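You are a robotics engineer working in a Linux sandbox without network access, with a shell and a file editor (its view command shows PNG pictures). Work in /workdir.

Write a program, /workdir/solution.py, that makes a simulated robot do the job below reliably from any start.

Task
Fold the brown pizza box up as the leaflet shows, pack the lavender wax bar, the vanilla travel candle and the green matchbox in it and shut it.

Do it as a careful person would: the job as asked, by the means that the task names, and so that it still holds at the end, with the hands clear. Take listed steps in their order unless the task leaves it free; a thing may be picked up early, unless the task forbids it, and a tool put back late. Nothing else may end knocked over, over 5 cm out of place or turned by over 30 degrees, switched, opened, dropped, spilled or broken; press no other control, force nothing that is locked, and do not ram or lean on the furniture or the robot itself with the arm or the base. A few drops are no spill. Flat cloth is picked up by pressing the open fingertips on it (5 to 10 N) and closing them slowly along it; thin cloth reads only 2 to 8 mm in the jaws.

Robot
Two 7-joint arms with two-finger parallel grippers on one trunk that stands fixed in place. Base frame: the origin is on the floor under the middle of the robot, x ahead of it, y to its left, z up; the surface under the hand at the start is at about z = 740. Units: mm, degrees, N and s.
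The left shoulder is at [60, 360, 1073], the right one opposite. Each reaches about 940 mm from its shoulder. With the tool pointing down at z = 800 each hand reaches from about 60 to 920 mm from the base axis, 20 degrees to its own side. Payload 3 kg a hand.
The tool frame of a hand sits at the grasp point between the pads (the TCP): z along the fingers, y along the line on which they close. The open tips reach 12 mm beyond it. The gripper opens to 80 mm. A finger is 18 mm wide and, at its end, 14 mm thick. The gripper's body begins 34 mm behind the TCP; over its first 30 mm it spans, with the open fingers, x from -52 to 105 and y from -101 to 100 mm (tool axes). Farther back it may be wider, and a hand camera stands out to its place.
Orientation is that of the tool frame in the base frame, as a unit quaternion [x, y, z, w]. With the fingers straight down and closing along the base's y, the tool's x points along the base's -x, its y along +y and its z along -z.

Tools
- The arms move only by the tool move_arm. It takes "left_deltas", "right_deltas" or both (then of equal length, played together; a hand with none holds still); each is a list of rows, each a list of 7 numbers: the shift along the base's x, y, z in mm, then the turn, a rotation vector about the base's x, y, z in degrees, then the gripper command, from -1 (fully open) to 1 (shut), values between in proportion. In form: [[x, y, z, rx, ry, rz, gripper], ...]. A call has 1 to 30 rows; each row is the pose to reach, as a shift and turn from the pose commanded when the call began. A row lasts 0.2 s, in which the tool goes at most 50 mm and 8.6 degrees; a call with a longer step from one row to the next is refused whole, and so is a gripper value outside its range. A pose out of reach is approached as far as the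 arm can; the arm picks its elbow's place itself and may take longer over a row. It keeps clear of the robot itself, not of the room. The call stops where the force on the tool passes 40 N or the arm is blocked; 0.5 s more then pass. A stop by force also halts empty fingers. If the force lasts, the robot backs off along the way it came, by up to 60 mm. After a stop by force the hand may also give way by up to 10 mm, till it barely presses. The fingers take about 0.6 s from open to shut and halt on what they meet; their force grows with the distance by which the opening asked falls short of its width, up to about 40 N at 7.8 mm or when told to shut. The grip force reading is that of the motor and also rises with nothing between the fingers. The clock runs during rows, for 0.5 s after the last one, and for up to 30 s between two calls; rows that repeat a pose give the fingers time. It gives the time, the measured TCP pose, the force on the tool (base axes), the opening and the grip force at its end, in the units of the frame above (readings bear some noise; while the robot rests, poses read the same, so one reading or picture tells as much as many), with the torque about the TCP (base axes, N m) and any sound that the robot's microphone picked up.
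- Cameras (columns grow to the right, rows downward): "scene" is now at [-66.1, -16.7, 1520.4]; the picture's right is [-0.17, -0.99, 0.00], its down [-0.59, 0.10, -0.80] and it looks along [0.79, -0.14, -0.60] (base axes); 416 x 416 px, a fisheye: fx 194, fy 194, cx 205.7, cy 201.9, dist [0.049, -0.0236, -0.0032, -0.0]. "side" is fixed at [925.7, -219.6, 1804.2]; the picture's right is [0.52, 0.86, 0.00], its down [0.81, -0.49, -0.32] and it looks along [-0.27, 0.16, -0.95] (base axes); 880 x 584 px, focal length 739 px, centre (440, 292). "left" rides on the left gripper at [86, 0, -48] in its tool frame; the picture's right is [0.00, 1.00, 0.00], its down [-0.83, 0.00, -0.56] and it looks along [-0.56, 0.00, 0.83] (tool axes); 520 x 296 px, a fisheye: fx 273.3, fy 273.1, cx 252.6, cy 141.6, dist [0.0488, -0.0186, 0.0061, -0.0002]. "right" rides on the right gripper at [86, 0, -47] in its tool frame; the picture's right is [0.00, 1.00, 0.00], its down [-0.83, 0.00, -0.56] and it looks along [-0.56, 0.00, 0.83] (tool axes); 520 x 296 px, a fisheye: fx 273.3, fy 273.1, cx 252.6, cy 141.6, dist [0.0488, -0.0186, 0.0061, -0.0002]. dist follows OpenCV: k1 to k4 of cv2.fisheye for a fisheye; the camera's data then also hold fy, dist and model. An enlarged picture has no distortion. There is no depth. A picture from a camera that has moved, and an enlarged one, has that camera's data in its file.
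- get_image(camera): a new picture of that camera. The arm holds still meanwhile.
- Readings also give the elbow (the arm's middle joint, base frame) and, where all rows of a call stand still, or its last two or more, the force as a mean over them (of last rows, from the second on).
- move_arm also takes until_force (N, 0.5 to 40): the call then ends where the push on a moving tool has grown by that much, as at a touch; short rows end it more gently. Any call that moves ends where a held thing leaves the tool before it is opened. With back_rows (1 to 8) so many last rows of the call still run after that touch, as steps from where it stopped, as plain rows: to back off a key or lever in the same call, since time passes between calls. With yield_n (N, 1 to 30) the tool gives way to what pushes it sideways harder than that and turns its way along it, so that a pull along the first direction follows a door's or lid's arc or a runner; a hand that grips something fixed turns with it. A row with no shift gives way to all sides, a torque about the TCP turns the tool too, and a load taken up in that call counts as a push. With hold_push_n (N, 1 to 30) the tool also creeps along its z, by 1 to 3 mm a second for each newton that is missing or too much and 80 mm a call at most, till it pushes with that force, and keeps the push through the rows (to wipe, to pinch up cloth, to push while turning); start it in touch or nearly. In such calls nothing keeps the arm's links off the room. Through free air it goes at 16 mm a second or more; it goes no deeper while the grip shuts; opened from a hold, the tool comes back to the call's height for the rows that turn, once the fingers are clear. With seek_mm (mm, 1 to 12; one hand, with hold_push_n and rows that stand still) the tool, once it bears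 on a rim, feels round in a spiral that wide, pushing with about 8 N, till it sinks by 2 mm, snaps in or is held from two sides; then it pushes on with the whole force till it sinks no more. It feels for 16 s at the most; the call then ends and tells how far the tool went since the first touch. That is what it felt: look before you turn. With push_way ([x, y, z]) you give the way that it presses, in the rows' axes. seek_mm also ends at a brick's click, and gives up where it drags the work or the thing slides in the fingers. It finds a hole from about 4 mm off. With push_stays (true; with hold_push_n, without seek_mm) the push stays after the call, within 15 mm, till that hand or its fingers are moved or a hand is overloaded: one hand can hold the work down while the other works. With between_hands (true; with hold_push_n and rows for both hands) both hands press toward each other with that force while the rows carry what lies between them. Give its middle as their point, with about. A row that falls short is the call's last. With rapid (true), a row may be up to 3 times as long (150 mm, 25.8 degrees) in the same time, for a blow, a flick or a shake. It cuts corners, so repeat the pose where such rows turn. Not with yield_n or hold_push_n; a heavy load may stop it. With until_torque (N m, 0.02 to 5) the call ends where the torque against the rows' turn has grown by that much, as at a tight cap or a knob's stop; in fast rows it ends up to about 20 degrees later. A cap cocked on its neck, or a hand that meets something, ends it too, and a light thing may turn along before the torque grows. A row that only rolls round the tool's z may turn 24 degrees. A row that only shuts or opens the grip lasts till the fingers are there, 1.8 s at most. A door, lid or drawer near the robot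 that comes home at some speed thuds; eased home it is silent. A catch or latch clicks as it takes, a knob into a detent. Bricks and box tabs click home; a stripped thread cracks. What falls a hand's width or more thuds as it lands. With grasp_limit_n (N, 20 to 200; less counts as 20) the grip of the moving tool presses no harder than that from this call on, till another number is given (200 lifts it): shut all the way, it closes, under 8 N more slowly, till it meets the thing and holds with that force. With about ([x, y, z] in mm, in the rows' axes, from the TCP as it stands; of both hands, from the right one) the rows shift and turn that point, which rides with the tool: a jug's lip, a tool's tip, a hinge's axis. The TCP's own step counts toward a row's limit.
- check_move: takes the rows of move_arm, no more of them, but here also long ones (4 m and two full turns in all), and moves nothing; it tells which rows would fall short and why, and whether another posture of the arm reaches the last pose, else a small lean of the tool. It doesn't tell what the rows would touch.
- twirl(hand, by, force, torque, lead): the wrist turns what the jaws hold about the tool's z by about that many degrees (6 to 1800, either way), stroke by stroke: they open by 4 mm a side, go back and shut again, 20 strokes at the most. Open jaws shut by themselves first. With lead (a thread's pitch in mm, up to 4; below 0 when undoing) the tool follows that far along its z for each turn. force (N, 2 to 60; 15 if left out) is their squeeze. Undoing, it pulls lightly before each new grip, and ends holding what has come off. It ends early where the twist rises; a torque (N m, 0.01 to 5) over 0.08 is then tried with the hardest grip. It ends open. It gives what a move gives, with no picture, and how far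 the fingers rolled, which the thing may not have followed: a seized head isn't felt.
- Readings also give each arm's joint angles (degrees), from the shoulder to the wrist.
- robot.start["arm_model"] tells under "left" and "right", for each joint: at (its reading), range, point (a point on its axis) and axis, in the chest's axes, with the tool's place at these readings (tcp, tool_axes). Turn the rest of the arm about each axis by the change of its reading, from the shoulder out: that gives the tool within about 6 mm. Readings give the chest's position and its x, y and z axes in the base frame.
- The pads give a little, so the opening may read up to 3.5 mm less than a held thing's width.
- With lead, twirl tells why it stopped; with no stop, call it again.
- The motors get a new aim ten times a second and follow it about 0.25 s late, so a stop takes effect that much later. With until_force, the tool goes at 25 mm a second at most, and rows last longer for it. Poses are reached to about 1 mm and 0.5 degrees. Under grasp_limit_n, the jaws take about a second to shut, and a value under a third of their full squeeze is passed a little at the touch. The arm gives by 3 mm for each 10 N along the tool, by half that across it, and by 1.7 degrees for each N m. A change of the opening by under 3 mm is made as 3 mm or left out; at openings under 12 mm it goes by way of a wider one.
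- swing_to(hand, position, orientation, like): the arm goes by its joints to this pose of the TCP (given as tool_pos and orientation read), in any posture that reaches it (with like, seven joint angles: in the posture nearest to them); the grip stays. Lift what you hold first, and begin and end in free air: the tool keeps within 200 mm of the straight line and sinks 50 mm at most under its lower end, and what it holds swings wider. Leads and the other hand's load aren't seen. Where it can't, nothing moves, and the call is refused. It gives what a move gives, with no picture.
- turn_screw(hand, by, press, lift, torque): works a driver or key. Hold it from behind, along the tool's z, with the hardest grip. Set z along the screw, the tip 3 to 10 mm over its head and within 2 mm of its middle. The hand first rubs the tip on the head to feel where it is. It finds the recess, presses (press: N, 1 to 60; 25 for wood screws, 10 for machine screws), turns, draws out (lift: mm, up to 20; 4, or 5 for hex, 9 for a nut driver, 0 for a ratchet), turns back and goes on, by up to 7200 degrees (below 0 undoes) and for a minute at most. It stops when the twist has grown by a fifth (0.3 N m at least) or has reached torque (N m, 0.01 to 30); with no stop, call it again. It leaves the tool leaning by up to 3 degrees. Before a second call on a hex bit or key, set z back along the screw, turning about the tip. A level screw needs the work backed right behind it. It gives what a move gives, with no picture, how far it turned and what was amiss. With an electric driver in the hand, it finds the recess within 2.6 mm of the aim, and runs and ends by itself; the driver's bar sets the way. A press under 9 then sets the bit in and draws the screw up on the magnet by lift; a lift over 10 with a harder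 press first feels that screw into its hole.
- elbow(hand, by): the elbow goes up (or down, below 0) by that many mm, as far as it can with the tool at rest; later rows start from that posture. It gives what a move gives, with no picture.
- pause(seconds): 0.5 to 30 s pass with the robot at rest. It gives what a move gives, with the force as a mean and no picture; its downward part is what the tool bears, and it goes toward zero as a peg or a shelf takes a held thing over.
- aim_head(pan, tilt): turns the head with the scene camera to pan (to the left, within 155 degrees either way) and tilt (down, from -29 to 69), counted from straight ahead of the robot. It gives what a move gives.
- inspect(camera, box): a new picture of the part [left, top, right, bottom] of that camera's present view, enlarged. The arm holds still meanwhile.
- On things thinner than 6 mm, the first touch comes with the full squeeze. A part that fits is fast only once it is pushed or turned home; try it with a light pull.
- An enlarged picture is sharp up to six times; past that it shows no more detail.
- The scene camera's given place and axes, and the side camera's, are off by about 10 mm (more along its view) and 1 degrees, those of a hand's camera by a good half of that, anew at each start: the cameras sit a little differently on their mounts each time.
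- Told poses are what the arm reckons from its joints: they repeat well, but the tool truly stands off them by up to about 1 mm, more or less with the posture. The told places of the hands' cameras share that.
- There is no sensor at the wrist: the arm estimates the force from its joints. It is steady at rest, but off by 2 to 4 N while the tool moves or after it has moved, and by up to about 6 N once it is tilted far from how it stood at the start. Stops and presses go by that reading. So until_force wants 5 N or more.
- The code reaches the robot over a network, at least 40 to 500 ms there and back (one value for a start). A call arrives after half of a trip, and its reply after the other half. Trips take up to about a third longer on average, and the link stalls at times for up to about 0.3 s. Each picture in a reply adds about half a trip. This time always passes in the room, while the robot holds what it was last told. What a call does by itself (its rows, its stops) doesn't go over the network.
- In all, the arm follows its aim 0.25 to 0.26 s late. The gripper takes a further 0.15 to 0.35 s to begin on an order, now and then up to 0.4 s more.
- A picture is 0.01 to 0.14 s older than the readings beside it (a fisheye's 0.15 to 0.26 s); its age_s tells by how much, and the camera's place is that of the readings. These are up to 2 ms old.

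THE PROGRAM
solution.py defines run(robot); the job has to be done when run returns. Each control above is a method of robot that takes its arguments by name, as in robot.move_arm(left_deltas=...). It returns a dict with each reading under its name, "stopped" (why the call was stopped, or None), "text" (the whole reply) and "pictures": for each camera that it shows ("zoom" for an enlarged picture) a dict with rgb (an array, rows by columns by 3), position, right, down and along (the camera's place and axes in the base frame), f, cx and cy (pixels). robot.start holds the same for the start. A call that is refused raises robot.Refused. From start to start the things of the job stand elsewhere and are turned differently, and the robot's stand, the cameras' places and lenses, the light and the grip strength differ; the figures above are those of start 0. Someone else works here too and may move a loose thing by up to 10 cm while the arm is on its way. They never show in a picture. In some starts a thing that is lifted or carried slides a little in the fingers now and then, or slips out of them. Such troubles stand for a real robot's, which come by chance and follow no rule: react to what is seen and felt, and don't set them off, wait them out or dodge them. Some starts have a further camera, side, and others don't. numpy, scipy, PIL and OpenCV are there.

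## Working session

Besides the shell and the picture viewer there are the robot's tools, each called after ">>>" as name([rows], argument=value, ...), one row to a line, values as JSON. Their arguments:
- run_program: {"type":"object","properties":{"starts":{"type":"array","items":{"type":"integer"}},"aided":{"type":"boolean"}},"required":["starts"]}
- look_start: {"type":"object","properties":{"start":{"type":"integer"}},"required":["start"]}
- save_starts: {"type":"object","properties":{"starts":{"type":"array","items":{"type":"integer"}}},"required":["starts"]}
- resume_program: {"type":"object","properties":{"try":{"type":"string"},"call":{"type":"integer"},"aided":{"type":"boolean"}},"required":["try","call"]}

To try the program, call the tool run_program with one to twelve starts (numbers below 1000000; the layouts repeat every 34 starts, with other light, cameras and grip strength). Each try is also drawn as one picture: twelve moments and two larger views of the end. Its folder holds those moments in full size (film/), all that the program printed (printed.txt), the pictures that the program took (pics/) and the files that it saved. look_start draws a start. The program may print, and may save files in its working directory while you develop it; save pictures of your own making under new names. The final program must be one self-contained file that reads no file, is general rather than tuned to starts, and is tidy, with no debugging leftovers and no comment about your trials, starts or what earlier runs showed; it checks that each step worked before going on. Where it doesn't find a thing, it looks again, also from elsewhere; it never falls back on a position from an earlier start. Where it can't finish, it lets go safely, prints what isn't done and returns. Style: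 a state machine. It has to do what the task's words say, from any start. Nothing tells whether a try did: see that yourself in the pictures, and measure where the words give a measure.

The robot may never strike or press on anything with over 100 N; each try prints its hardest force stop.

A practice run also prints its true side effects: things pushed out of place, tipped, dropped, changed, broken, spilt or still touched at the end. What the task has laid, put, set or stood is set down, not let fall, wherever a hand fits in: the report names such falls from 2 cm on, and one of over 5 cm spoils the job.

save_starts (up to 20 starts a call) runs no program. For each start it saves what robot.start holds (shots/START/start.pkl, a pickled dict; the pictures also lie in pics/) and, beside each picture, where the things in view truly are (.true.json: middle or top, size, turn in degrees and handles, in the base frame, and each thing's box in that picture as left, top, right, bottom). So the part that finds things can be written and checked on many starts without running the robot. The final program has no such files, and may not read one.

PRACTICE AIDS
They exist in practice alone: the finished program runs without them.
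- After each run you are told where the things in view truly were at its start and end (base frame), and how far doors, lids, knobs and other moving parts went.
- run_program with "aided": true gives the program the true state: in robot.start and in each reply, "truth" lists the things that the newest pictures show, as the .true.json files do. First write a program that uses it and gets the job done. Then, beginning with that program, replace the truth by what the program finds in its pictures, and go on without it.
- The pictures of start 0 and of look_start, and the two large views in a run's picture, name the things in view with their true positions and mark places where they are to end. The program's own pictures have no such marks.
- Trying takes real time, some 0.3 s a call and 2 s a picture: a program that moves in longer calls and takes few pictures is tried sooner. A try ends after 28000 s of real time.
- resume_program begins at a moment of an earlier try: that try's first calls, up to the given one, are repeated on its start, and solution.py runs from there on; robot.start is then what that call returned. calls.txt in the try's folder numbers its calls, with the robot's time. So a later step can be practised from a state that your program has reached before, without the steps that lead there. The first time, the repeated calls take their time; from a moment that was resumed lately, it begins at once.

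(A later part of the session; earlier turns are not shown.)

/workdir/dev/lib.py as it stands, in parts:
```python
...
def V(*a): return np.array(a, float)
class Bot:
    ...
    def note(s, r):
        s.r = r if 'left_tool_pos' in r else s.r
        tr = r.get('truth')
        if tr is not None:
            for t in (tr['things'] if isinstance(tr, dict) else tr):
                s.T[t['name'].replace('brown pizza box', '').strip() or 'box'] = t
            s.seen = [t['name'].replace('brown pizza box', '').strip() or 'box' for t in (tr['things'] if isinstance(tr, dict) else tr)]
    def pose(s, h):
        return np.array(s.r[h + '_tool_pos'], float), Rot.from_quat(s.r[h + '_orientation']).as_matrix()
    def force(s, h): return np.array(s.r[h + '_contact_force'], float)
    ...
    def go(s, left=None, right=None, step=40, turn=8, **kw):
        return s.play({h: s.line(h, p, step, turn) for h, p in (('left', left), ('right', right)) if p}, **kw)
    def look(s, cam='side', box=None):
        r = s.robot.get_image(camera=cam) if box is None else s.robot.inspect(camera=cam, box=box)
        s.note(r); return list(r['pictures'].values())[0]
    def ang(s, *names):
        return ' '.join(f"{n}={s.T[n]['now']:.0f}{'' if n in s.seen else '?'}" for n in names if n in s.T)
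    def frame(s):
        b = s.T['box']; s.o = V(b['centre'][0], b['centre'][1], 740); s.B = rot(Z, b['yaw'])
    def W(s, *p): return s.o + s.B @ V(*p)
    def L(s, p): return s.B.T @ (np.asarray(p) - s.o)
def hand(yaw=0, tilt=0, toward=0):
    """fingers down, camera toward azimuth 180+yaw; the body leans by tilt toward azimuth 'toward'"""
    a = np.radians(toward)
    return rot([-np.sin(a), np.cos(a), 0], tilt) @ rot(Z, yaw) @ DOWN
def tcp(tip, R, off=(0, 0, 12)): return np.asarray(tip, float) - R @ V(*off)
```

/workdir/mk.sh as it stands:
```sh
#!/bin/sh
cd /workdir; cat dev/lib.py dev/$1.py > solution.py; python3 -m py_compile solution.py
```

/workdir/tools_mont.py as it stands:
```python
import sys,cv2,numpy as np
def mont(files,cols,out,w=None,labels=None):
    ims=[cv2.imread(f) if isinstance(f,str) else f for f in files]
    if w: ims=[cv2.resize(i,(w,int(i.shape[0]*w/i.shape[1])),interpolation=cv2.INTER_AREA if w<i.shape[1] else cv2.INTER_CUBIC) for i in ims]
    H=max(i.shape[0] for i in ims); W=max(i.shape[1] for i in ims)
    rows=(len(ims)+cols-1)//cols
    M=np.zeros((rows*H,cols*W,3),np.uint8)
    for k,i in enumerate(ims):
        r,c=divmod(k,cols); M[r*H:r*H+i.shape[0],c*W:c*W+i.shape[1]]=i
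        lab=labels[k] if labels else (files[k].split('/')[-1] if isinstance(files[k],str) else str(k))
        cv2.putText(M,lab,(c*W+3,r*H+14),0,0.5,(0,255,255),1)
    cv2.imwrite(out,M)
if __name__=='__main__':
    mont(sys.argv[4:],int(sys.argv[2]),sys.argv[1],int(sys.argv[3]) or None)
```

>>> run_program(starts=[28], aided=true)

```text
start 28: the program ran to its end; ended at 17 s after 14 calls; force stops 0; side effects: none; picture: runs/004_start28/film.png
truly, at the start (base frame, mm): brown pizza box middle [598.0, 5.0, 741.0], turned 0.0 degrees; lavender wax bar middle [671.0, -320.0, 749.0], turned -143.0 degrees; brown pizza box inside top [598.0, 7.0, 743.0], turned 0.0 degrees; vanilla travel candle middle [507.0, -354.0, 751.0], turned -128.0 degrees; green matchbox middle [715.0, -224.0, 748.0], turned -108.0 degrees; brown pizza box left side middle [493.0, 4.0, 741.0], turned to 0.0 degrees (shut 90.0, open 0.0); brown pizza box left back ear middle [492.0, 114.0, 741.0], turned to 0.0 degrees (shut 90.0, open 0.0); brown pizza box back wall middle [598.0, 116.0, 741.0], turned to -0.0 degrees (shut 90.0, open 0.0); brown pizza box left front ear middle [493.0, -108.0, 741.0], turned to -0.0 degrees (shut 90.0, open 0.0); brown pizza box left lid wing middle [501.0, 224.0, 741.0], turned to 0.0 degrees (shut 90.0, open 0.0); brown pizza box front wall middle [599.0, -106.0, 741.0], turned to -0.0 degrees (shut 90.0, open 0.0); brown pizza box lid middle [597.0, 221.0, 741.0], turned to 0.0 degrees (shut 90.0, open 0.0); brown pizza box wall top middle [599.0, -133.0, 741.0], turned to -0.0 degrees (shut 90.0, open 0.0); brown pizza box right side middle [704.0, 6.0, 741.0], turned to 0.0 degrees (shut 90.0, open 0.0); brown pizza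 box right back ear middle [703.0, 116.0, 741.0], turned to 0.0 degrees (shut 90.0, open 0.0); brown pizza box inner wall middle [599.0, -160.0, 741.0], turned to 0.0 degrees (shut 90.0, open 0.0)
truly, at the end (base frame, mm): brown pizza box middle [598.0, 5.0, 741.0], turned 0.0 degrees; lavender wax bar middle [671.0, -320.0, 749.0], turned -143.0 degrees; brown pizza box inside top [598.0, 7.0, 743.0], turned 0.0 degrees; vanilla travel candle middle [507.0, -354.0, 751.0], turned -128.0 degrees; green matchbox middle [715.0, -224.0, 748.0], turned -108.0 degrees; brown pizza box left front ear middle [493.0, -108.0, 741.0], turned to -0.0 degrees (shut 90.0, open 0.0); brown pizza box inner wall middle [599.0, -160.0, 741.0], turned to 0.0 degrees (shut 90.0, open 0.0); brown pizza box left back ear middle [492.0, 114.0, 741.0], turned to 0.0 degrees (shut 90.0, open 0.0); brown pizza box wall top middle [599.0, -133.0, 741.0], turned to -0.0 degrees (shut 90.0, open 0.0); brown pizza box front wall middle [599.0, -106.0, 741.0], turned to -0.0 degrees (shut 90.0, open 0.0); brown pizza box back wall middle [598.0, 116.0, 741.0], turned to -0.0 degrees (shut 90.0, open 0.0); brown pizza box left side middle [493.0, 4.0, 741.0], turned to 0.0 degrees (shut 90.0, open 0.0); brown pizza box left lid wing middle [501.0, 224.0, 741.0], turned to 0.0 degrees (shut 90.0, open 0.0); brown pizza box lid middle [597.0, 221.0, 741.0], turned to 0.0 degrees (shut 90.0, open 0.0); brown pizza box right front ear middle [704.0, -107.0, 741.0], turned to -0.0 degrees (shut 90.0, open 0.0); brown pizza box right back ear middle [703.0, 116.0, 741.0], turned to 0.0 degrees (shut 90.0, open 0.0)
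truly, parts that move: brown pizza box left side turns from 90 (shut) to 0 (open) degrees: 0 at the start, 0 to 0 on the way, 0 at the end; brown pizza box left back ear turns from 90 (shut) to 0 (open) degrees: 0 at the start, 0 to 0 on the way, 0 at the end; brown pizza box back wall turns from 90 (shut) to 0 (open) degrees: -0 at the start, -0 to -0 on the way, -0 at the end; brown pizza box left front ear turns from 90 (shut) to 0 (open) degrees: -0 at the start, -0 to -0 on the way, -0 at the end; brown pizza box left lid wing turns from 90 (shut) to 0 (open) degrees: 0 at the start, 0 to 0 on the way, 0 at the end; brown pizza box front wall turns from 90 (shut) to 0 (open) degrees: -0 at the start, -0 to -0 on the way, -0 at the end; brown pizza box lid turns from 90 (shut) to 0 (open) degrees: 0 at the start, 0 to 0 on the way, 0 at the end; brown pizza box wall top turns from 90 (shut) to 0 (open) degrees: -0 at the start, -0 to -0 on the way, -0 at the end
<class 'list'> 16
[23.7, 4.1, 2.8, 133.0, -0.1, 42.9, 116.7] [10.5, 10.9, 12.7, 137.2, -4.5, 32.2, 26.7] 16
[3.0, 13.2, 17.1, 135.2, 77.4, 43.9, -135.8] [519.9  99.9 900.4] [520. 100. 900.]
[-0.2, 11.6, 23.0, 137.0, -8.6, 32.6, -60.3] [ 520.2 -159.8  880.9] [ 520. -160.  880.]
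```

```bash
cd /workdir; ls runs/004_start28/pics | grep png | tr '\n' ' '; python3 tools_mont.py v/a.png 3 600 $(ls runs/004_start28/pics/*.png | grep -v 000_)
```

```text
000_left.png 000_right.png 000_scene.png 000_side.png 005_left.png 006_zoom.png 007_side.png 009_left.png 010_zoom.png 011_side.png 012_right.png 013_zoom.png 016_zoom.png 
```

View /workdir/v/a.png

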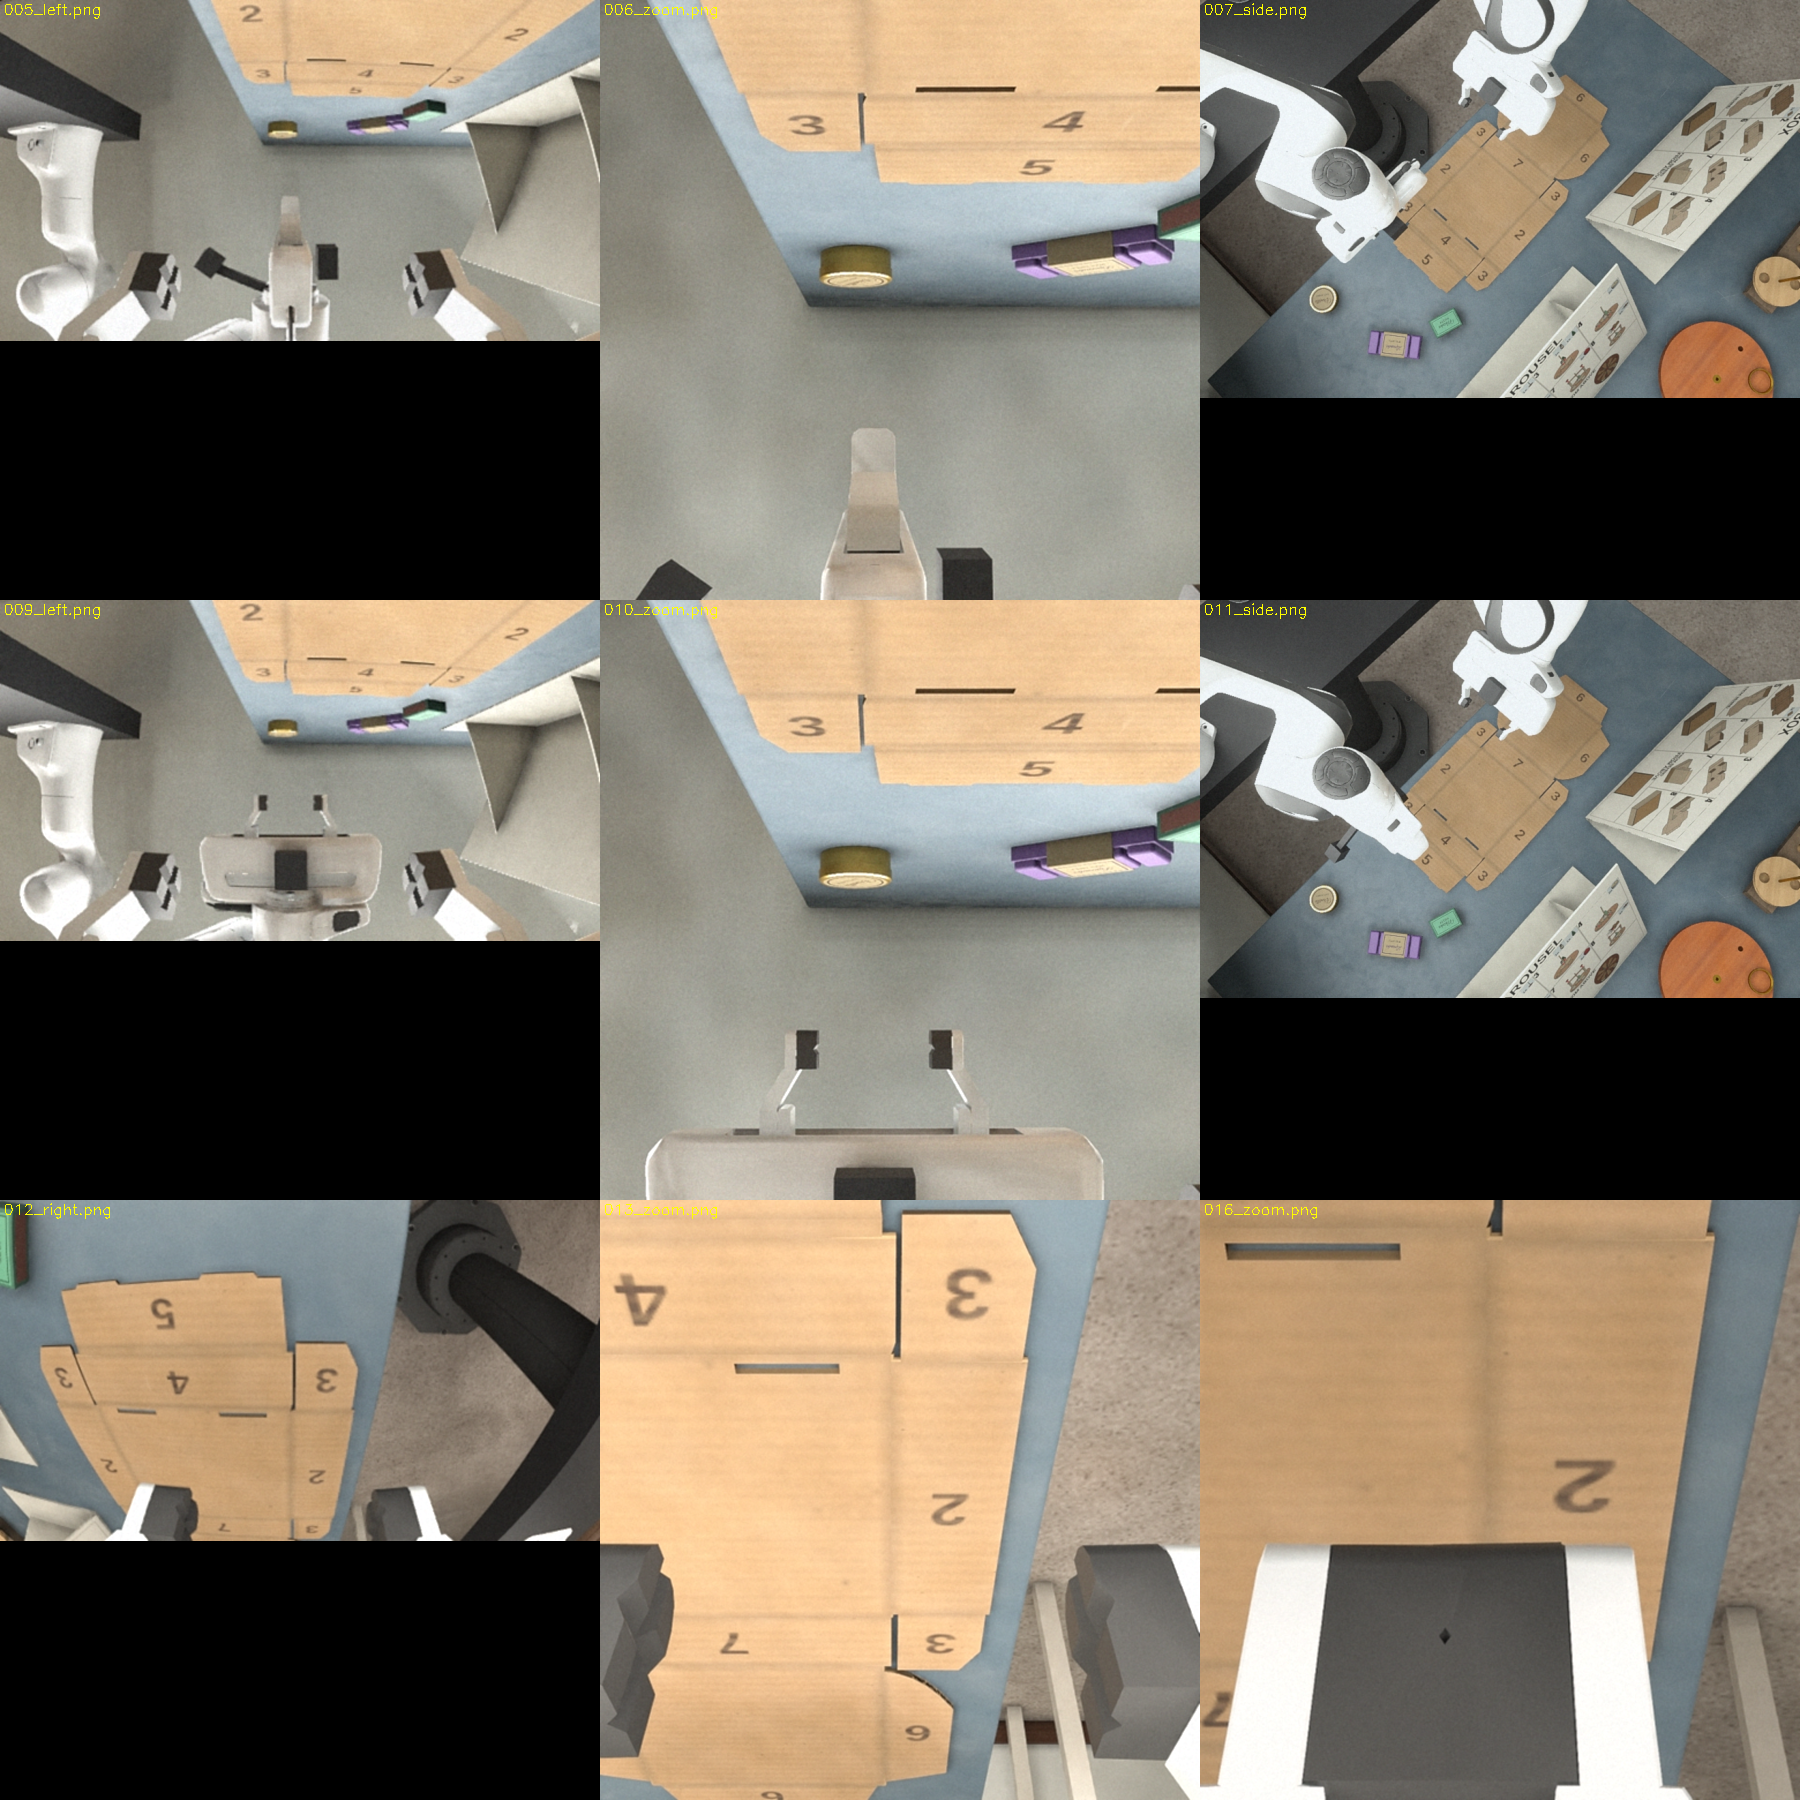

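```bash
cd /workdir; cat > dev/e2.py <<'E'
def run(robot):
    b = Bot(robot); b.frame()
    RL = b.B @ hand(-90, 15, 90); RR = b.B @ hand(90, 10, -90)
    b.go(left=[(tcp(b.W(-20, 70, 120), RL), RL, 1)], right=[(tcp(b.W(-160, -60, 120), RR), RR, 1)])
    r = b.go(left=[(tcp(b.W(-20, 70, 12), RL), RL, 1)], right=[(tcp(b.W(-149, -60, 10), RR), RR, 1)])
    print(b.L(b.pose('left')[0]), b.L(b.cmd['left'][0]), b.force('left'), b.L(b.pose('right')[0]), b.L(b.cmd['right'][0]), b.force('right'))
    def tipz(h):
        p, R = b.pose(h); return b.L(p + R @ V(0, 0, 12))
    for z in (6, 5, 4, 3, 2, 1, 0):
        b.go(left=[(tcp(b.W(-20, 70, z), RL),)], right=[(tcp(b.W(-149, -60, max(z - 3, 0.)), RR),)])
        print(z, tipz('left'), b.force('left'), tipz('right'), b.force('right'))
    for u in (-146, -145, -144, -143, -142, -141):
        b.go(right=[(tcp(b.W(u, -60, 1), RR),)])
        print(u, tipz('left'), b.force('left'), tipz('right'), b.force('right'), b.T['box']['centre'])
    for th in (5, 10, 15, 20, 30, 40, 50, 60):
        a = np.radians(th)
        b.go(right=[(tcp(b.W(-81.5 - 14 - 45.5 * np.cos(a), -60, 1 + 48 * np.sin(a)), RR),)], step=3)
        print(th, tipz('left'), b.force('left'), tipz('right'), b.force('right'), b.T['box']['centre'], b.ang('left side', 'left front ear'))
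    b.look('side', [300, 120, 560, 380])
    print(b.ang('left side', 'left front ear'))
    b.go(right=[(tcp(b.W(-170, -60, 45), RR),)], step=10)
    print(b.ang('left side', 'left front ear'))
    b.look('side', [300, 120, 560, 380])
    print(b.ang('left side', 'left front ear'))
E
./mk.sh e2
```

```text
(no output)
```

>>> run_program(starts=[28], aided=true)

```text
start 28: the program ran to its end; ended at 28 s after 26 calls; force stops 2, the hardest at 40 N; side effects: order box is still touched; picture: runs/005_start28/film.png
truly, at the start (base frame, mm): brown pizza box middle [598.0, 5.0, 741.0], turned 0.0 degrees; lavender wax bar middle [671.0, -320.0, 749.0], turned -143.0 degrees; brown pizza box inside top [598.0, 7.0, 743.0], turned 0.0 degrees; vanilla travel candle middle [507.0, -354.0, 751.0], turned -128.0 degrees; green matchbox middle [715.0, -224.0, 748.0], turned -108.0 degrees; brown pizza box left side middle [493.0, 4.0, 741.0], turned to 0.0 degrees (shut 90.0, open 0.0); brown pizza box left back ear middle [492.0, 114.0, 741.0], turned to 0.0 degrees (shut 90.0, open 0.0); brown pizza box back wall middle [598.0, 116.0, 741.0], turned to -0.0 degrees (shut 90.0, open 0.0); brown pizza box left front ear middle [493.0, -108.0, 741.0], turned to -0.0 degrees (shut 90.0, open 0.0); brown pizza box left lid wing middle [501.0, 224.0, 741.0], turned to 0.0 degrees (shut 90.0, open 0.0); brown pizza box front wall middle [599.0, -106.0, 741.0], turned to -0.0 degrees (shut 90.0, open 0.0); brown pizza box lid middle [597.0, 221.0, 741.0], turned to 0.0 degrees (shut 90.0, open 0.0); brown pizza box wall top middle [599.0, -133.0, 741.0], turned to -0.0 degrees (shut 90.0, open 0.0); brown pizza box right side middle [704.0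, 6.0, 741.0], turned to 0.0 degrees (shut 90.0, open 0.0); brown pizza box right back ear middle [703.0, 116.0, 741.0], turned to 0.0 degrees (shut 90.0, open 0.0); brown pizza box inner wall middle [599.0, -160.0, 741.0], turned to 0.0 degrees (shut 90.0, open 0.0)
truly, at the end (base frame, mm): brown pizza box middle [602.0, 6.0, 741.0], turned 1.0 degrees; lavender wax bar middle [671.0, -320.0, 749.0], turned -143.0 degrees; brown pizza box inside top [602.0, 7.0, 743.0], turned 1.0 degrees; vanilla travel candle middle [507.0, -354.0, 751.0], turned -128.0 degrees; green matchbox middle [715.0, -224.0, 748.0], turned -108.0 degrees; brown pizza box back wall middle [600.0, 117.0, 741.0], turned to 0.0 degrees (shut 90.0, open 0.0); brown pizza box left back ear middle [495.0, 114.0, 742.0], turned to 0.1 degrees (shut 90.0, open 0.0); brown pizza box left front ear middle [499.0, -109.0, 742.0], turned to -0.0 degrees (shut 90.0, open 0.0); brown pizza box left side middle [497.0, 4.0, 742.0], turned to 0.0 degrees (shut 90.0, open 0.0); brown pizza box right back ear middle [706.0, 118.0, 742.0], turned to 0.0 degrees (shut 90.0, open 0.0); brown pizza box lid middle [598.0, 222.0, 741.0], turned to -0.0 degrees (shut 90.0, open 0.0); brown pizza box right side middle [708.0, 8.0, 742.0], turned to 0.0 degrees (shut 90.0, open 0.0); brown pizza box left lid wing middle [503.0, 223.0, 742.0], turned to 0.0 degrees (shut 90.0, open 0.0); brown pizza box front wall middle [604.0, -105.0, 742.0], turned to -0.0 degrees (shut 90.0, open 0.0); brown pizza box right lid wing middle [694.0, 227.0, 742.0], turned to -0.0 degrees (shut 90.0, open 0.0); brown pizza box wall top middle [605.0, -132.0, 742.0], turned to -0.0 degrees (shut 90.0, open 0.0)
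truly, parts that move: brown pizza box left side turns from 90 (shut) to 0 (open) degrees: 0 at the start, -0.1 to 0.1 on the way, 0 at the end; brown pizza box left back ear turns from 90 (shut) to 0 (open) degrees: 0 at the start, 0 to 0.1 on the way, 0.1 at the end; brown pizza box back wall turns from 90 (shut) to 0 (open) degrees: -0 at the start, -0 to 0.1 on the way, 0 at the end; brown pizza box left front ear turns from 90 (shut) to 0 (open) degrees: -0 at the start, -0 to -0 on the way, -0 at the end; brown pizza box left lid wing turns from 90 (shut) to 0 (open) degrees: 0 at the start, 0 to 0 on the way, 0 at the end; brown pizza box front wall turns from 90 (shut) to 0 (open) degrees: -0 at the start, -0 to -0 on the way, -0 at the end; brown pizza box lid turns from 90 (shut) to 0 (open) degrees: 0 at the start, -0.1 to 0 on the way, -0 at the end; brown pizza box wall top turns from 90 (shut) to 0 (open) degrees: -0 at the start, -0 to -0 on the way, -0 at the end
[0.5 0.5 0. ]
5 [-19.7  70.    5.8] [2.1 0.1 3. ] [-148.8  -60.     2.4] [1.3 0.1 0.1]
4 [-19.7  70.    5.8] [1.3 0.4 5.1] [-148.9  -59.9    2.1] [1.  0.2 1.9]
3 [-19.7  69.9   5.7] [0.4 0.7 7.5] [-148.9  -59.9    2.1] [1.  0.2 3.1]
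2 [-19.7  69.9   5.7] [-0.5  0.9  9.7] [-148.9  -59.9    2.1] [1.1 0.1 2.7]
1 [-19.7  69.9   5.6] [-1.3  1.4 12. ] [-148.9  -59.9    2.1] [1.5 0.2 2.8]
0 [-19.6  69.9   5.6] [-2.1  1.5 14.2] [-148.9  -59.9    2.1] [1.7 0.4 2.8]
-146 [-19.6  69.9   5.6] [-2.   1.5 14.2] [-147.6  -59.9    2.1] [-1.5  0.2  3.5] [598.0, 5.0, 741.0]
-145 [-19.5  69.9   5.6] [-1.7  1.4 13.9] [-146.7  -60.2    2. ] [-2.2  0.1  4.1] [598.0, 5.0, 741.0]
-144 [-19.5  69.9   5.6] [-1.8  1.5 14.1] [-145.6  -60.2    1.9] [-2.7 -0.7  3.9] [598.0, 5.0, 741.0]
STOP stopped in row 1 (right hand): the force on the tool passed its limit at 40 N (the readings are from after the stop); the commanded pose is now the measured one
-143 [-19.3  70.2   6. ] [1.8 0.2 1.7] [-144.7  -60.3    2. ] [ 1.3  0.  -0.2] [602.0, 6.0, 742.0]
STOP stopped in row 1 (right hand): the force on the tool passed its limit at 40 N (the readings are from after the stop); the commanded pose is now the measured one
-142 [-19.6  69.8   5.9] [0.7 1.8 1.2] [-144.2  -60.4    2. ] [ 0.8 -0.3 -0.4] [602.0, 6.0, 741.0]
-141 [-19.6  69.8   5.9] [0.8 1.4 1.3] [-141.2  -59.9    1.8] [-1.7 -1.1  2.3] [602.0, 6.0, 741.0]
5 [-19.5  69.9   5.9] [1.1 1.2 0.6] [-140.1  -60.     5.5] [-0.2  0.9 -1.6] [602.0, 6.0, 741.0] left side=0 left front ear=0
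10 [-19.5  69.9   5.9] [0.7 1.5 1. ] [-140.2  -59.9    9. ] [-0.8  0.2 -1.3] [602.0, 6.0, 741.0] left side=0 left front ear=-0
15 [-19.5  69.9   5.9] [0.4 1.5 1.5] [-138.6  -59.5   13.4] [-1.3 -0.1 -1.3] [602.0, 6.0, 741.0] left side=0 left front ear=-0
20 [-19.5  69.9   5.9] [0.8 1.5 0.9] [-137.6  -60.2   16.7] [-0.5  0.5 -1.4] [602.0, 6.0, 741.0] left side=0 left front ear=-0
30 [-19.5  69.9   5.9] [0.9 1.5 1. ] [-134.6  -59.5   24.7] [-0.6  0.  -1.6] [602.0, 6.0, 741.0] left side=0 left front ear=-0
40 [-19.5  69.9   5.9] [0.9 1.7 0.9] [-130.   -59.3   32.4] [-0.6  0.2 -1.1] [602.0, 6.0, 741.0] left side=0 left front ear=-0
50 [-19.5  69.9   5.9] [0.4 1.7 1.7] [-124.2  -59.9   37.4] [-0.6  0.3  0.3] [602.0, 6.0, 741.0] left side=0 left front ear=-0
60 [-19.5  69.9   5.9] [0.9 1.6 0.9] [-117.5  -59.4   42.7] [-0.5 -0.4 -0.4] [602.0, 6.0, 741.0] left side=0 left front ear=-0
left side=0 left front ear=-0
left side=0 left front ear=-0
left side=0 left front ear=-0
```

```bash
cd /workdir; python3 tools_mont.py v/a.png 2 500 $(ls runs/005_start28/pics/*zoom.png | head -1) runs/005_start28/film/05*.png; cat >> dev/lib.py <<'E'
def tipz(b, h):
    p, R = b.pose(h); return b.L(p + R @ V(0, 0, 12))
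def show(b, tag, *names):
    t = b.T['box']
    print(tag, 'L', tipz(b, 'left'), b.B.T @ b.force('left'), 'R', tipz(b, 'right'), b.B.T @ b.force('right'), b.L(t['centre']), t['yaw'], t['tilt'], b.ang(*names))
E
cat > dev/e3.py <<'E'
def run(robot):
    b = Bot(robot); b.frame()
    RL = b.B @ hand(-90, 15, 90); RR = b.B @ hand(90, 0, -90)
    b.go(left=[(tcp(b.W(-20, 70, 120), RL), RL, 1)], right=[(tcp(b.W(-160, -70, 120), RR), RR, 1)])
    r = b.go(left=[(tcp(b.W(-20, 70, 12), RL), RL, 1)], right=[(tcp(b.W(-149, -70, 10), RR), RR, 1)])
    b.go(left=[(tcp(b.W(-20, 70, 1), RL),)], right=[(tcp(b.W(-149, -70, 1.3), RR),)], step=3)
    for u in (-146, -145, -144, -143, -142, -141):
        b.go(right=[(tcp(b.W(u, -70, 1.3), RR),)])
        show(b, u)
    for th in (5, 10, 15, 20, 30, 40, 50, 60):
        a = np.radians(th)
        b.go(right=[(tcp(b.W(-81.5 - 14 - 45.5 * np.cos(a), -70, 1 + 48 * np.sin(a)), RR),)], step=3)
        show(b, th, 'left side')
    b.go(right=[(tcp(b.W(-170, -70, 45), RR),)], step=10)
    print(b.ang('left side', 'left front ear'))
E
./mk.sh e3
```

```text
(no output)
```

View /workdir/v/a.png

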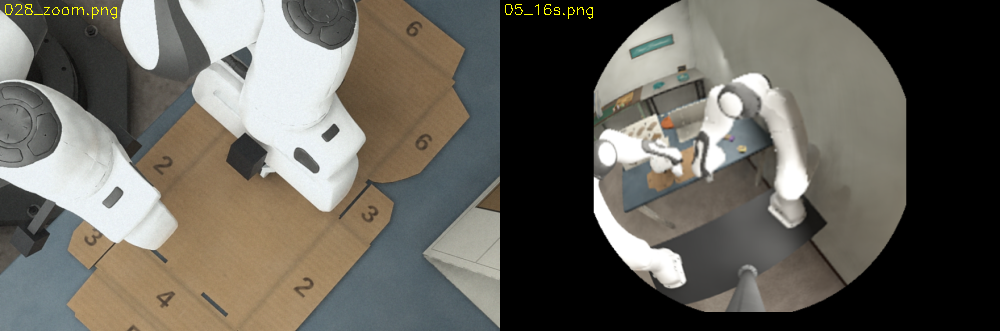

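>>> run_program(starts=[28], aided=true)

```text
start 28: the program ran to its end; ended at 21 s after 18 calls; force stops 0; side effects: order box is still touched; picture: runs/006_start28/film.png
truly, at the start (base frame, mm): brown pizza box middle [598.0, 5.0, 741.0], turned 0.0 degrees; lavender wax bar middle [671.0, -320.0, 749.0], turned -143.0 degrees; brown pizza box inside top [598.0, 7.0, 743.0], turned 0.0 degrees; vanilla travel candle middle [507.0, -354.0, 751.0], turned -128.0 degrees; green matchbox middle [715.0, -224.0, 748.0], turned -108.0 degrees; brown pizza box left side middle [493.0, 4.0, 741.0], turned to 0.0 degrees (shut 90.0, open 0.0); brown pizza box left back ear middle [492.0, 114.0, 741.0], turned to 0.0 degrees (shut 90.0, open 0.0); brown pizza box back wall middle [598.0, 116.0, 741.0], turned to -0.0 degrees (shut 90.0, open 0.0); brown pizza box left front ear middle [493.0, -108.0, 741.0], turned to -0.0 degrees (shut 90.0, open 0.0); brown pizza box left lid wing middle [501.0, 224.0, 741.0], turned to 0.0 degrees (shut 90.0, open 0.0); brown pizza box front wall middle [599.0, -106.0, 741.0], turned to -0.0 degrees (shut 90.0, open 0.0); brown pizza box lid middle [597.0, 221.0, 741.0], turned to 0.0 degrees (shut 90.0, open 0.0); brown pizza box wall top middle [599.0, -133.0, 741.0], turned to -0.0 degrees (shut 90.0, open 0.0); brown pizza box right side middle [704.0, 6.0, 741.0], turned to 0.0 degrees (shut 90.0, open 0.0); brown pizza box right back ear middle [703.0, 116.0, 741.0], turned to 0.0 degrees (shut 90.0, open 0.0); brown pizza box inner wall middle [599.0, -160.0, 741.0], turned to 0.0 degrees (shut 90.0, open 0.0)
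truly, at the end (base frame, mm): brown pizza box middle [599.0, 5.0, 741.0], turned 0.0 degrees; lavender wax bar middle [671.0, -320.0, 749.0], turned -143.0 degrees; brown pizza box inside top [599.0, 6.0, 743.0], turned 0.0 degrees; vanilla travel candle middle [507.0, -354.0, 751.0], turned -128.0 degrees; green matchbox middle [715.0, -224.0, 748.0], turned -108.0 degrees; brown pizza box back wall middle [598.0, 115.0, 741.0], turned to 0.1 degrees (shut 90.0, open 0.0); brown pizza box left back ear middle [493.0, 114.0, 742.0], turned to 0.0 degrees (shut 90.0, open 0.0); brown pizza box left front ear middle [494.0, -108.0, 742.0], turned to -0.0 degrees (shut 90.0, open 0.0); brown pizza box left side middle [493.0, 4.0, 742.0], turned to 0.7 degrees (shut 90.0, open 0.0); brown pizza box right back ear middle [704.0, 116.0, 742.0], turned to 0.0 degrees (shut 90.0, open 0.0); brown pizza box lid middle [598.0, 221.0, 742.0], turned to -0.1 degrees (shut 90.0, open 0.0); brown pizza box right side middle [705.0, 5.0, 742.0], turned to 0.0 degrees (shut 90.0, open 0.0); brown pizza box left lid wing middle [502.0, 223.0, 742.0], turned to 0.0 degrees (shut 90.0, open 0.0); brown pizza box front wall middle [600.0, -106.0, 742.0], turned to -0.0 degrees (shut 90.0, open 0.0); brown pizza box right lid wing middle [693.0, 225.0, 742.0], turned to -0.0 degrees (shut 90.0, open 0.0); brown pizza box wall top middle [600.0, -133.0, 742.0], turned to -0.0 degrees (shut 90.0, open 0.0)
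truly, parts that move: brown pizza box left side turns from 90 (shut) to 0 (open) degrees: 0 at the start, 0 to 0.7 on the way, 0.7 at the end; brown pizza box left back ear turns from 90 (shut) to 0 (open) degrees: 0 at the start, 0 to 0 on the way, 0 at the end; brown pizza box back wall turns from 90 (shut) to 0 (open) degrees: -0 at the start, -0 to 0.1 on the way, 0.1 at the end; brown pizza box left front ear turns from 90 (shut) to 0 (open) degrees: -0 at the start, -0 to -0 on the way, -0 at the end; brown pizza box left lid wing turns from 90 (shut) to 0 (open) degrees: 0 at the start, 0 to 0 on the way, 0 at the end; brown pizza box front wall turns from 90 (shut) to 0 (open) degrees: -0 at the start, -0 to -0 on the way, -0 at the end; brown pizza box lid turns from 90 (shut) to 0 (open) degrees: 0 at the start, -0.1 to 0 on the way, -0.1 at the end; brown pizza box wall top turns from 90 (shut) to 0 (open) degrees: -0 at the start, -0 to -0 on the way, -0 at the end
-146 L [-19.7  69.4   5.7] [-3.3  1.7 12.4] R [-146.4  -69.8    2. ] [-0.6 -0.5  0.7] [1. 0. 1.] 0.0 0 
-145 L [-19.7  69.4   5.7] [-3.1  2.1 12. ] R [-144.9  -69.8    1.2] [-0.7 -0.4  0.3] [1. 0. 1.] 0.0 0 
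-144 L [-19.6  69.4   5.7] [-3.1  1.6 12. ] R [-144.   -69.4    2.4] [-0.8 -0.2  0.2] [1. 0. 1.] 0.0 0 
-143 L [-19.6  69.4   5.7] [-2.9  1.5 12.1] R [-143.4  -69.9    1.1] [-0.9 -0.4  0.5] [1. 0. 1.] 0.0 0 
-142 L [-19.6  69.4   5.7] [-2.8  1.6 12.1] R [-142.1  -69.7    1.1] [-1.5 -0.4  0.5] [1. 0. 1.] 0.0 0 
-141 L [-19.5  69.4   5.7] [-2.8  1.5 12. ] R [-141.4  -70.     1.4] [-1.6  0.1  0. ] [1. 0. 1.] 0.0 0 
5 L [-19.4  69.3   5.7] [-1.9  1.2 11.4] R [-140.8  -69.8    5.3] [-1.4 -0.4 -0.7] [1. 0. 1.] 0.0 0 left side=1
10 L [-19.3  69.3   5.7] [-2.   1.1 11.6] R [-140.3  -70.5    9.1] [-1.1  0.1 -0.7] [1. 0. 1.] 0.0 0 left side=1
15 L [-19.3  69.3   5.7] [-1.9  1.3 11.7] R [-139.1  -69.8   14.3] [-0.8  0.1 -1.2] [1. 0. 1.] 0.0 0 left side=1
20 L [-19.3  69.3   5.7] [-2.2  1.3 11.9] R [-138.5  -70.    17.9] [ 0.2  0.7 -1.6] [1. 0. 1.] 0.0 0 left side=1
30 L [-19.3  69.3   5.7] [-1.8  1.  11.6] R [-134.7  -69.6   25.7] [ 0.  -1.  -1.8] [1. 0. 1.] 0.0 0 left side=1
40 L [-19.3  69.4   5.4] [-1.3  1.2 10.9] R [-131.   -70.2   32.1] [-0.3  0.  -0.8] [1. 0. 1.] 0.0 0 left side=1
50 L [-19.3  69.4   5.4] [-1.5  1.2 11.4] R [-125.1  -70.3   38.3] [-1.1  0.1  0.1] [1. 0. 1.] 0.0 0 left side=1
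60 L [-19.3  69.4   5.4] [-1.8  1.2 11.6] R [-118.   -70.    42.9] [-1.6 -0.5 -0.5] [1. 0. 1.] 0.0 0 left side=1
left side=1 left front ear=-0
```

```bash
cd /workdir; cat > dev/e3.py <<'E'
def run(robot):
    b = Bot(robot); b.frame()
    RL = b.B @ hand(-90, 15, 90); RR = b.B @ hand(90, 0, -90)
    b.go(left=[(tcp(b.W(-20, 70, 120), RL), RL, 1)], right=[(tcp(b.W(-160, -70, 120), RR), RR, 1)])
    r = b.go(left=[(tcp(b.W(-20, 70, 12), RL), RL, 1)], right=[(tcp(b.W(-149, -70, 10), RR), RR, 1)])
    b.go(left=[(tcp(b.W(-20, 70, 0), RL),)], right=[(tcp(b.W(-146, -70, 1.0), RR),)], step=3)
    for u in (-143, -141, -140, -139, -138, -137):
        b.go(right=[(tcp(b.W(u, -70, 1.0), RR),)])
        show(b, u)
    for th in (3, 6, 10, 15, 20, 30, 40, 50, 60):
        a = np.radians(th)
        b.go(right=[(tcp(b.W(-81.5 - 7.5 - 48 * np.cos(a), -70, 1 + 48 * np.sin(a)), RR),)], step=3)
        show(b, th, 'left side')
    b.go(right=[(tcp(b.W(-170, -70, 45), RR),)], step=10)
    print(b.ang('left side', 'left front ear'))
E
./mk.sh e3
```

```text
(no output)
```

>>> run_program(starts=[28], aided=true)

```text
start 28: the program ran to its end; ended at 21 s after 19 calls; force stops 0; side effects: order box is still touched; picture: runs/007_start28/film.png
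truly, at the start (base frame, mm): brown pizza box middle [598.0, 5.0, 741.0], turned 0.0 degrees; lavender wax bar middle [671.0, -320.0, 749.0], turned -143.0 degrees; brown pizza box inside top [598.0, 7.0, 743.0], turned 0.0 degrees; vanilla travel candle middle [507.0, -354.0, 751.0], turned -128.0 degrees; green matchbox middle [715.0, -224.0, 748.0], turned -108.0 degrees; brown pizza box left side middle [493.0, 4.0, 741.0], turned to 0.0 degrees (shut 90.0, open 0.0); brown pizza box left back ear middle [492.0, 114.0, 741.0], turned to 0.0 degrees (shut 90.0, open 0.0); brown pizza box back wall middle [598.0, 116.0, 741.0], turned to -0.0 degrees (shut 90.0, open 0.0); brown pizza box left front ear middle [493.0, -108.0, 741.0], turned to -0.0 degrees (shut 90.0, open 0.0); brown pizza box left lid wing middle [501.0, 224.0, 741.0], turned to 0.0 degrees (shut 90.0, open 0.0); brown pizza box front wall middle [599.0, -106.0, 741.0], turned to -0.0 degrees (shut 90.0, open 0.0); brown pizza box lid middle [597.0, 221.0, 741.0], turned to 0.0 degrees (shut 90.0, open 0.0); brown pizza box wall top middle [599.0, -133.0, 741.0], turned to -0.0 degrees (shut 90.0, open 0.0); brown pizza box right side middle [704.0, 6.0, 741.0], turned to 0.0 degrees (shut 90.0, open 0.0); brown pizza box right back ear middle [703.0, 116.0, 741.0], turned to 0.0 degrees (shut 90.0, open 0.0); brown pizza box inner wall middle [599.0, -160.0, 741.0], turned to 0.0 degrees (shut 90.0, open 0.0)
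truly, at the end (base frame, mm): brown pizza box middle [612.0, 9.0, 741.0], turned 7.0 degrees; lavender wax bar middle [671.0, -320.0, 749.0], turned -143.0 degrees; brown pizza box inside top [611.0, 11.0, 743.0], turned 7.0 degrees; vanilla travel candle middle [507.0, -354.0, 751.0], turned -128.0 degrees; green matchbox middle [715.0, -224.0, 748.0], turned -108.0 degrees; brown pizza box back wall middle [598.0, 119.0, 741.0], turned to 0.1 degrees (shut 90.0, open 0.0); brown pizza box left back ear middle [493.0, 105.0, 742.0], turned to 0.4 degrees (shut 90.0, open 0.0); brown pizza box left side middle [507.0, -4.0, 742.0], turned to 0.3 degrees (shut 90.0, open 0.0); brown pizza box left front ear middle [521.0, -116.0, 742.0], turned to -0.0 degrees (shut 90.0, open 0.0); brown pizza box right back ear middle [702.0, 132.0, 742.0], turned to 0.2 degrees (shut 90.0, open 0.0); brown pizza box lid middle [584.0, 224.0, 742.0], turned to -0.1 degrees (shut 90.0, open 0.0); brown pizza box right side middle [716.0, 23.0, 742.0], turned to 0.1 degrees (shut 90.0, open 0.0); brown pizza box left lid wing middle [489.0, 215.0, 742.0], turned to 0.0 degrees (shut 90.0, open 0.0); brown pizza box front wall middle [626.0, -101.0, 742.0], turned to 0.0 degrees (shut 90.0, open 0.0); brown pizza box right lid wing middle [679.0, 239.0, 742.0], turned to 0.0 degrees (shut 90.0, open 0.0); brown pizza box wall top middle [629.0, -128.0, 742.0], turned to -0.0 degrees (shut 90.0, open 0.0)
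truly, parts that move: brown pizza box left side turns from 90 (shut) to 0 (open) degrees: 0 at the start, 0 to 9.4 on the way, 0.3 at the end; brown pizza box left back ear turns from 90 (shut) to 0 (open) degrees: 0 at the start, 0 to 9.1 on the way, 0.4 at the end; brown pizza box back wall turns from 90 (shut) to 0 (open) degrees: -0 at the start, -0 to 10.2 on the way, 0.1 at the end; brown pizza box left front ear turns from 90 (shut) to 0 (open) degrees: -0 at the start, -0 to -0 on the way, -0 at the end; brown pizza box left lid wing turns from 90 (shut) to 0 (open) degrees: 0 at the start, 0 to 0 on the way, 0 at the end; brown pizza box front wall turns from 90 (shut) to 0 (open) degrees: -0 at the start, -0 to -0 on the way, 0 at the end; brown pizza box lid turns from 90 (shut) to 0 (open) degrees: 0 at the start, -0.1 to 0 on the way, -0.1 at the end; brown pizza box wall top turns from 90 (shut) to 0 (open) degrees: -0 at the start, -0 to -0 on the way, -0 at the end
-143 L [-19.6  69.4   5.7] [-3.7  1.9 13.4] R [-143.   -69.7    1.7] [-0.7 -0.4  0.4] [1. 0. 1.] 0.0 0 
-141 L [-19.5  69.4   5.7] [-3.2  1.5 13.1] R [-141.5  -70.1    1.9] [-1.8 -1.2  1.1] [1. 0. 1.] 0.0 0 
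-140 L [-19.1  69.5   5.6] [-2.   1.2 12.6] R [-140.8  -69.9    1.9] [-3.1 -1.6  1.9] [1. 0. 1.] 0.0 0 
-139 L [-18.8  69.5   5.6] [-1.7  1.3 12.4] R [-140.4  -69.9    1.9] [-3.  -1.7  0.7] [2. 0. 1.] 0.0 0 
-138 L [-18.1  69.5   5.6] [-0.1  1.  12.4] R [-139.2  -70.4    1.4] [-4.1 -1.1  1. ] [2. 0. 1.] 1.0 0 
-137 L [-18.   69.5   5.6] [ 0.1  0.8 12.3] R [-139.1  -70.4    1.4] [-4.4 -1.6  0.9] [3. 0. 1.] 1.0 0 
3 L [-17.6  69.5   5.6] [ 1.3  0.5 10.9] R [-137.6  -70.8    3. ] [-3.6 -1.1 -1.4] [3. 0. 1.] 1.0 0 left side=2
6 L [-17.6  69.5   5.7] [ 1.9  0.3 10.3] R [-137.7  -70.4    6.1] [-3.3 -2.3 -1.6] [3. 0. 3.] 1.0 1 left side=3
10 L [-17.6  69.6   5.9] [ 1.9  0.7 11.2] R [-137.3  -70.4    9. ] [-2.6 -1.9 -2.5] [4. 0. 4.] 1.0 2 left side=3
15 L [-17.2  69.6   6.1] [ 1.6  0.8 12. ] R [-136.3  -70.3   13.3] [-3.1 -1.9 -3.1] [4. 0. 6.] 1.0 3 left side=4
20 L [-17.1  69.6   6.3] [ 1.8  1.1 12.2] R [-135.8  -70.4   16.7] [-3.6 -2.2 -3. ] [5. 1. 7.] 1.0 4 left side=5
30 L [-16.3  70.    6.5] [ 4.2  0.8 11.6] R [-132.7  -70.7   24.1] [-4.6 -2.8 -2.8] [ 7.  1. 11.] 2.0 6 left side=6
40 L [-15.4  70.5   6.8] [ 6.   1.3 12.5] R [-127.5  -71.3   31. ] [-5.9 -3.7 -3.1] [10.  3. 14.] 4.0 9 left side=8
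50 L [-14.5  71.6   7. ] [ 8.1  2.4 11. ] R [-121.6  -71.8   36.7] [-6.7 -4.8 -2.4] [13.  5. 17.] 5.0 10 left side=9
60 L [-16.7  71.2   5.7] [3.4 3.6 9.6] R [-112.9  -69.4   43.2] [-0.8 -0.6 -1.1] [14.  4.  1.] 7.0 0 left side=0
left side=0 left front ear=-0
```

```bash
cd /workdir; cat > dev/e3.py <<'E'
def run(robot):
    b = Bot(robot); b.frame()
    RL = b.B @ hand(-90, 25, 90); RR = b.B @ hand(90, 0, -90)
    b.go(left=[(tcp(b.W(0, 20, 120), RL), RL, 1)], right=[(tcp(b.W(-160, -60, 120), RR), RR, 1)])
    r = b.go(left=[(tcp(b.W(0, 20, 15), RL), RL, 1)], right=[(tcp(b.W(-149, -60, 10), RR), RR, 1)])
    b.go(left=[(tcp(b.W(0, 20, -1), RL),)], right=[(tcp(b.W(-146, -60, 1.0), RR),)], step=3)
    for u in (-141, -139, -137):
        b.go(right=[(tcp(b.W(u, -60, 1.0), RR),)])
        show(b, u)
    for th in (10, 20, 30, 45, 60):
        a = np.radians(th)
        b.go(right=[(tcp(b.W(-81.5 - 7.5 - 3*np.sin(a) - 48 * np.cos(a), -60, 1 + 46 * np.sin(a)), RR),)], step=3)
        show(b, th, 'left side')
    b.go(right=[(tcp(b.W(-145, -60, 40), RR),)], step=10)
    show(b, 'rel', 'left side')
    b.go(right=[(tcp(b.W(-150, -60, 10), RR),)], step=10)
    b.go(right=[(tcp(b.W(-138, -60, 15), RR),), (tcp(b.W(-120, -60, 28), RR),)], step=5)
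    for th in (90, 110, 130):
        a = np.radians(th)
        b.go(right=[(tcp(b.W(-81.5 - 13 - 1.5*np.sin(a) - 38 * np.cos(a), -60, 1.5 + 38 * np.sin(a)), RR),)], step=5)
        show(b, th, 'left side')
        b.go(right=[(tcp(b.W(-140, -60, 28), RR),)], step=10)
        show(b, 'rel', 'left side')
    for i in range(3):
        b.note(robot.pause(seconds=10)); print(b.T['left side']['now'])
E
./mk.sh e3
```

```text
(no output)
```

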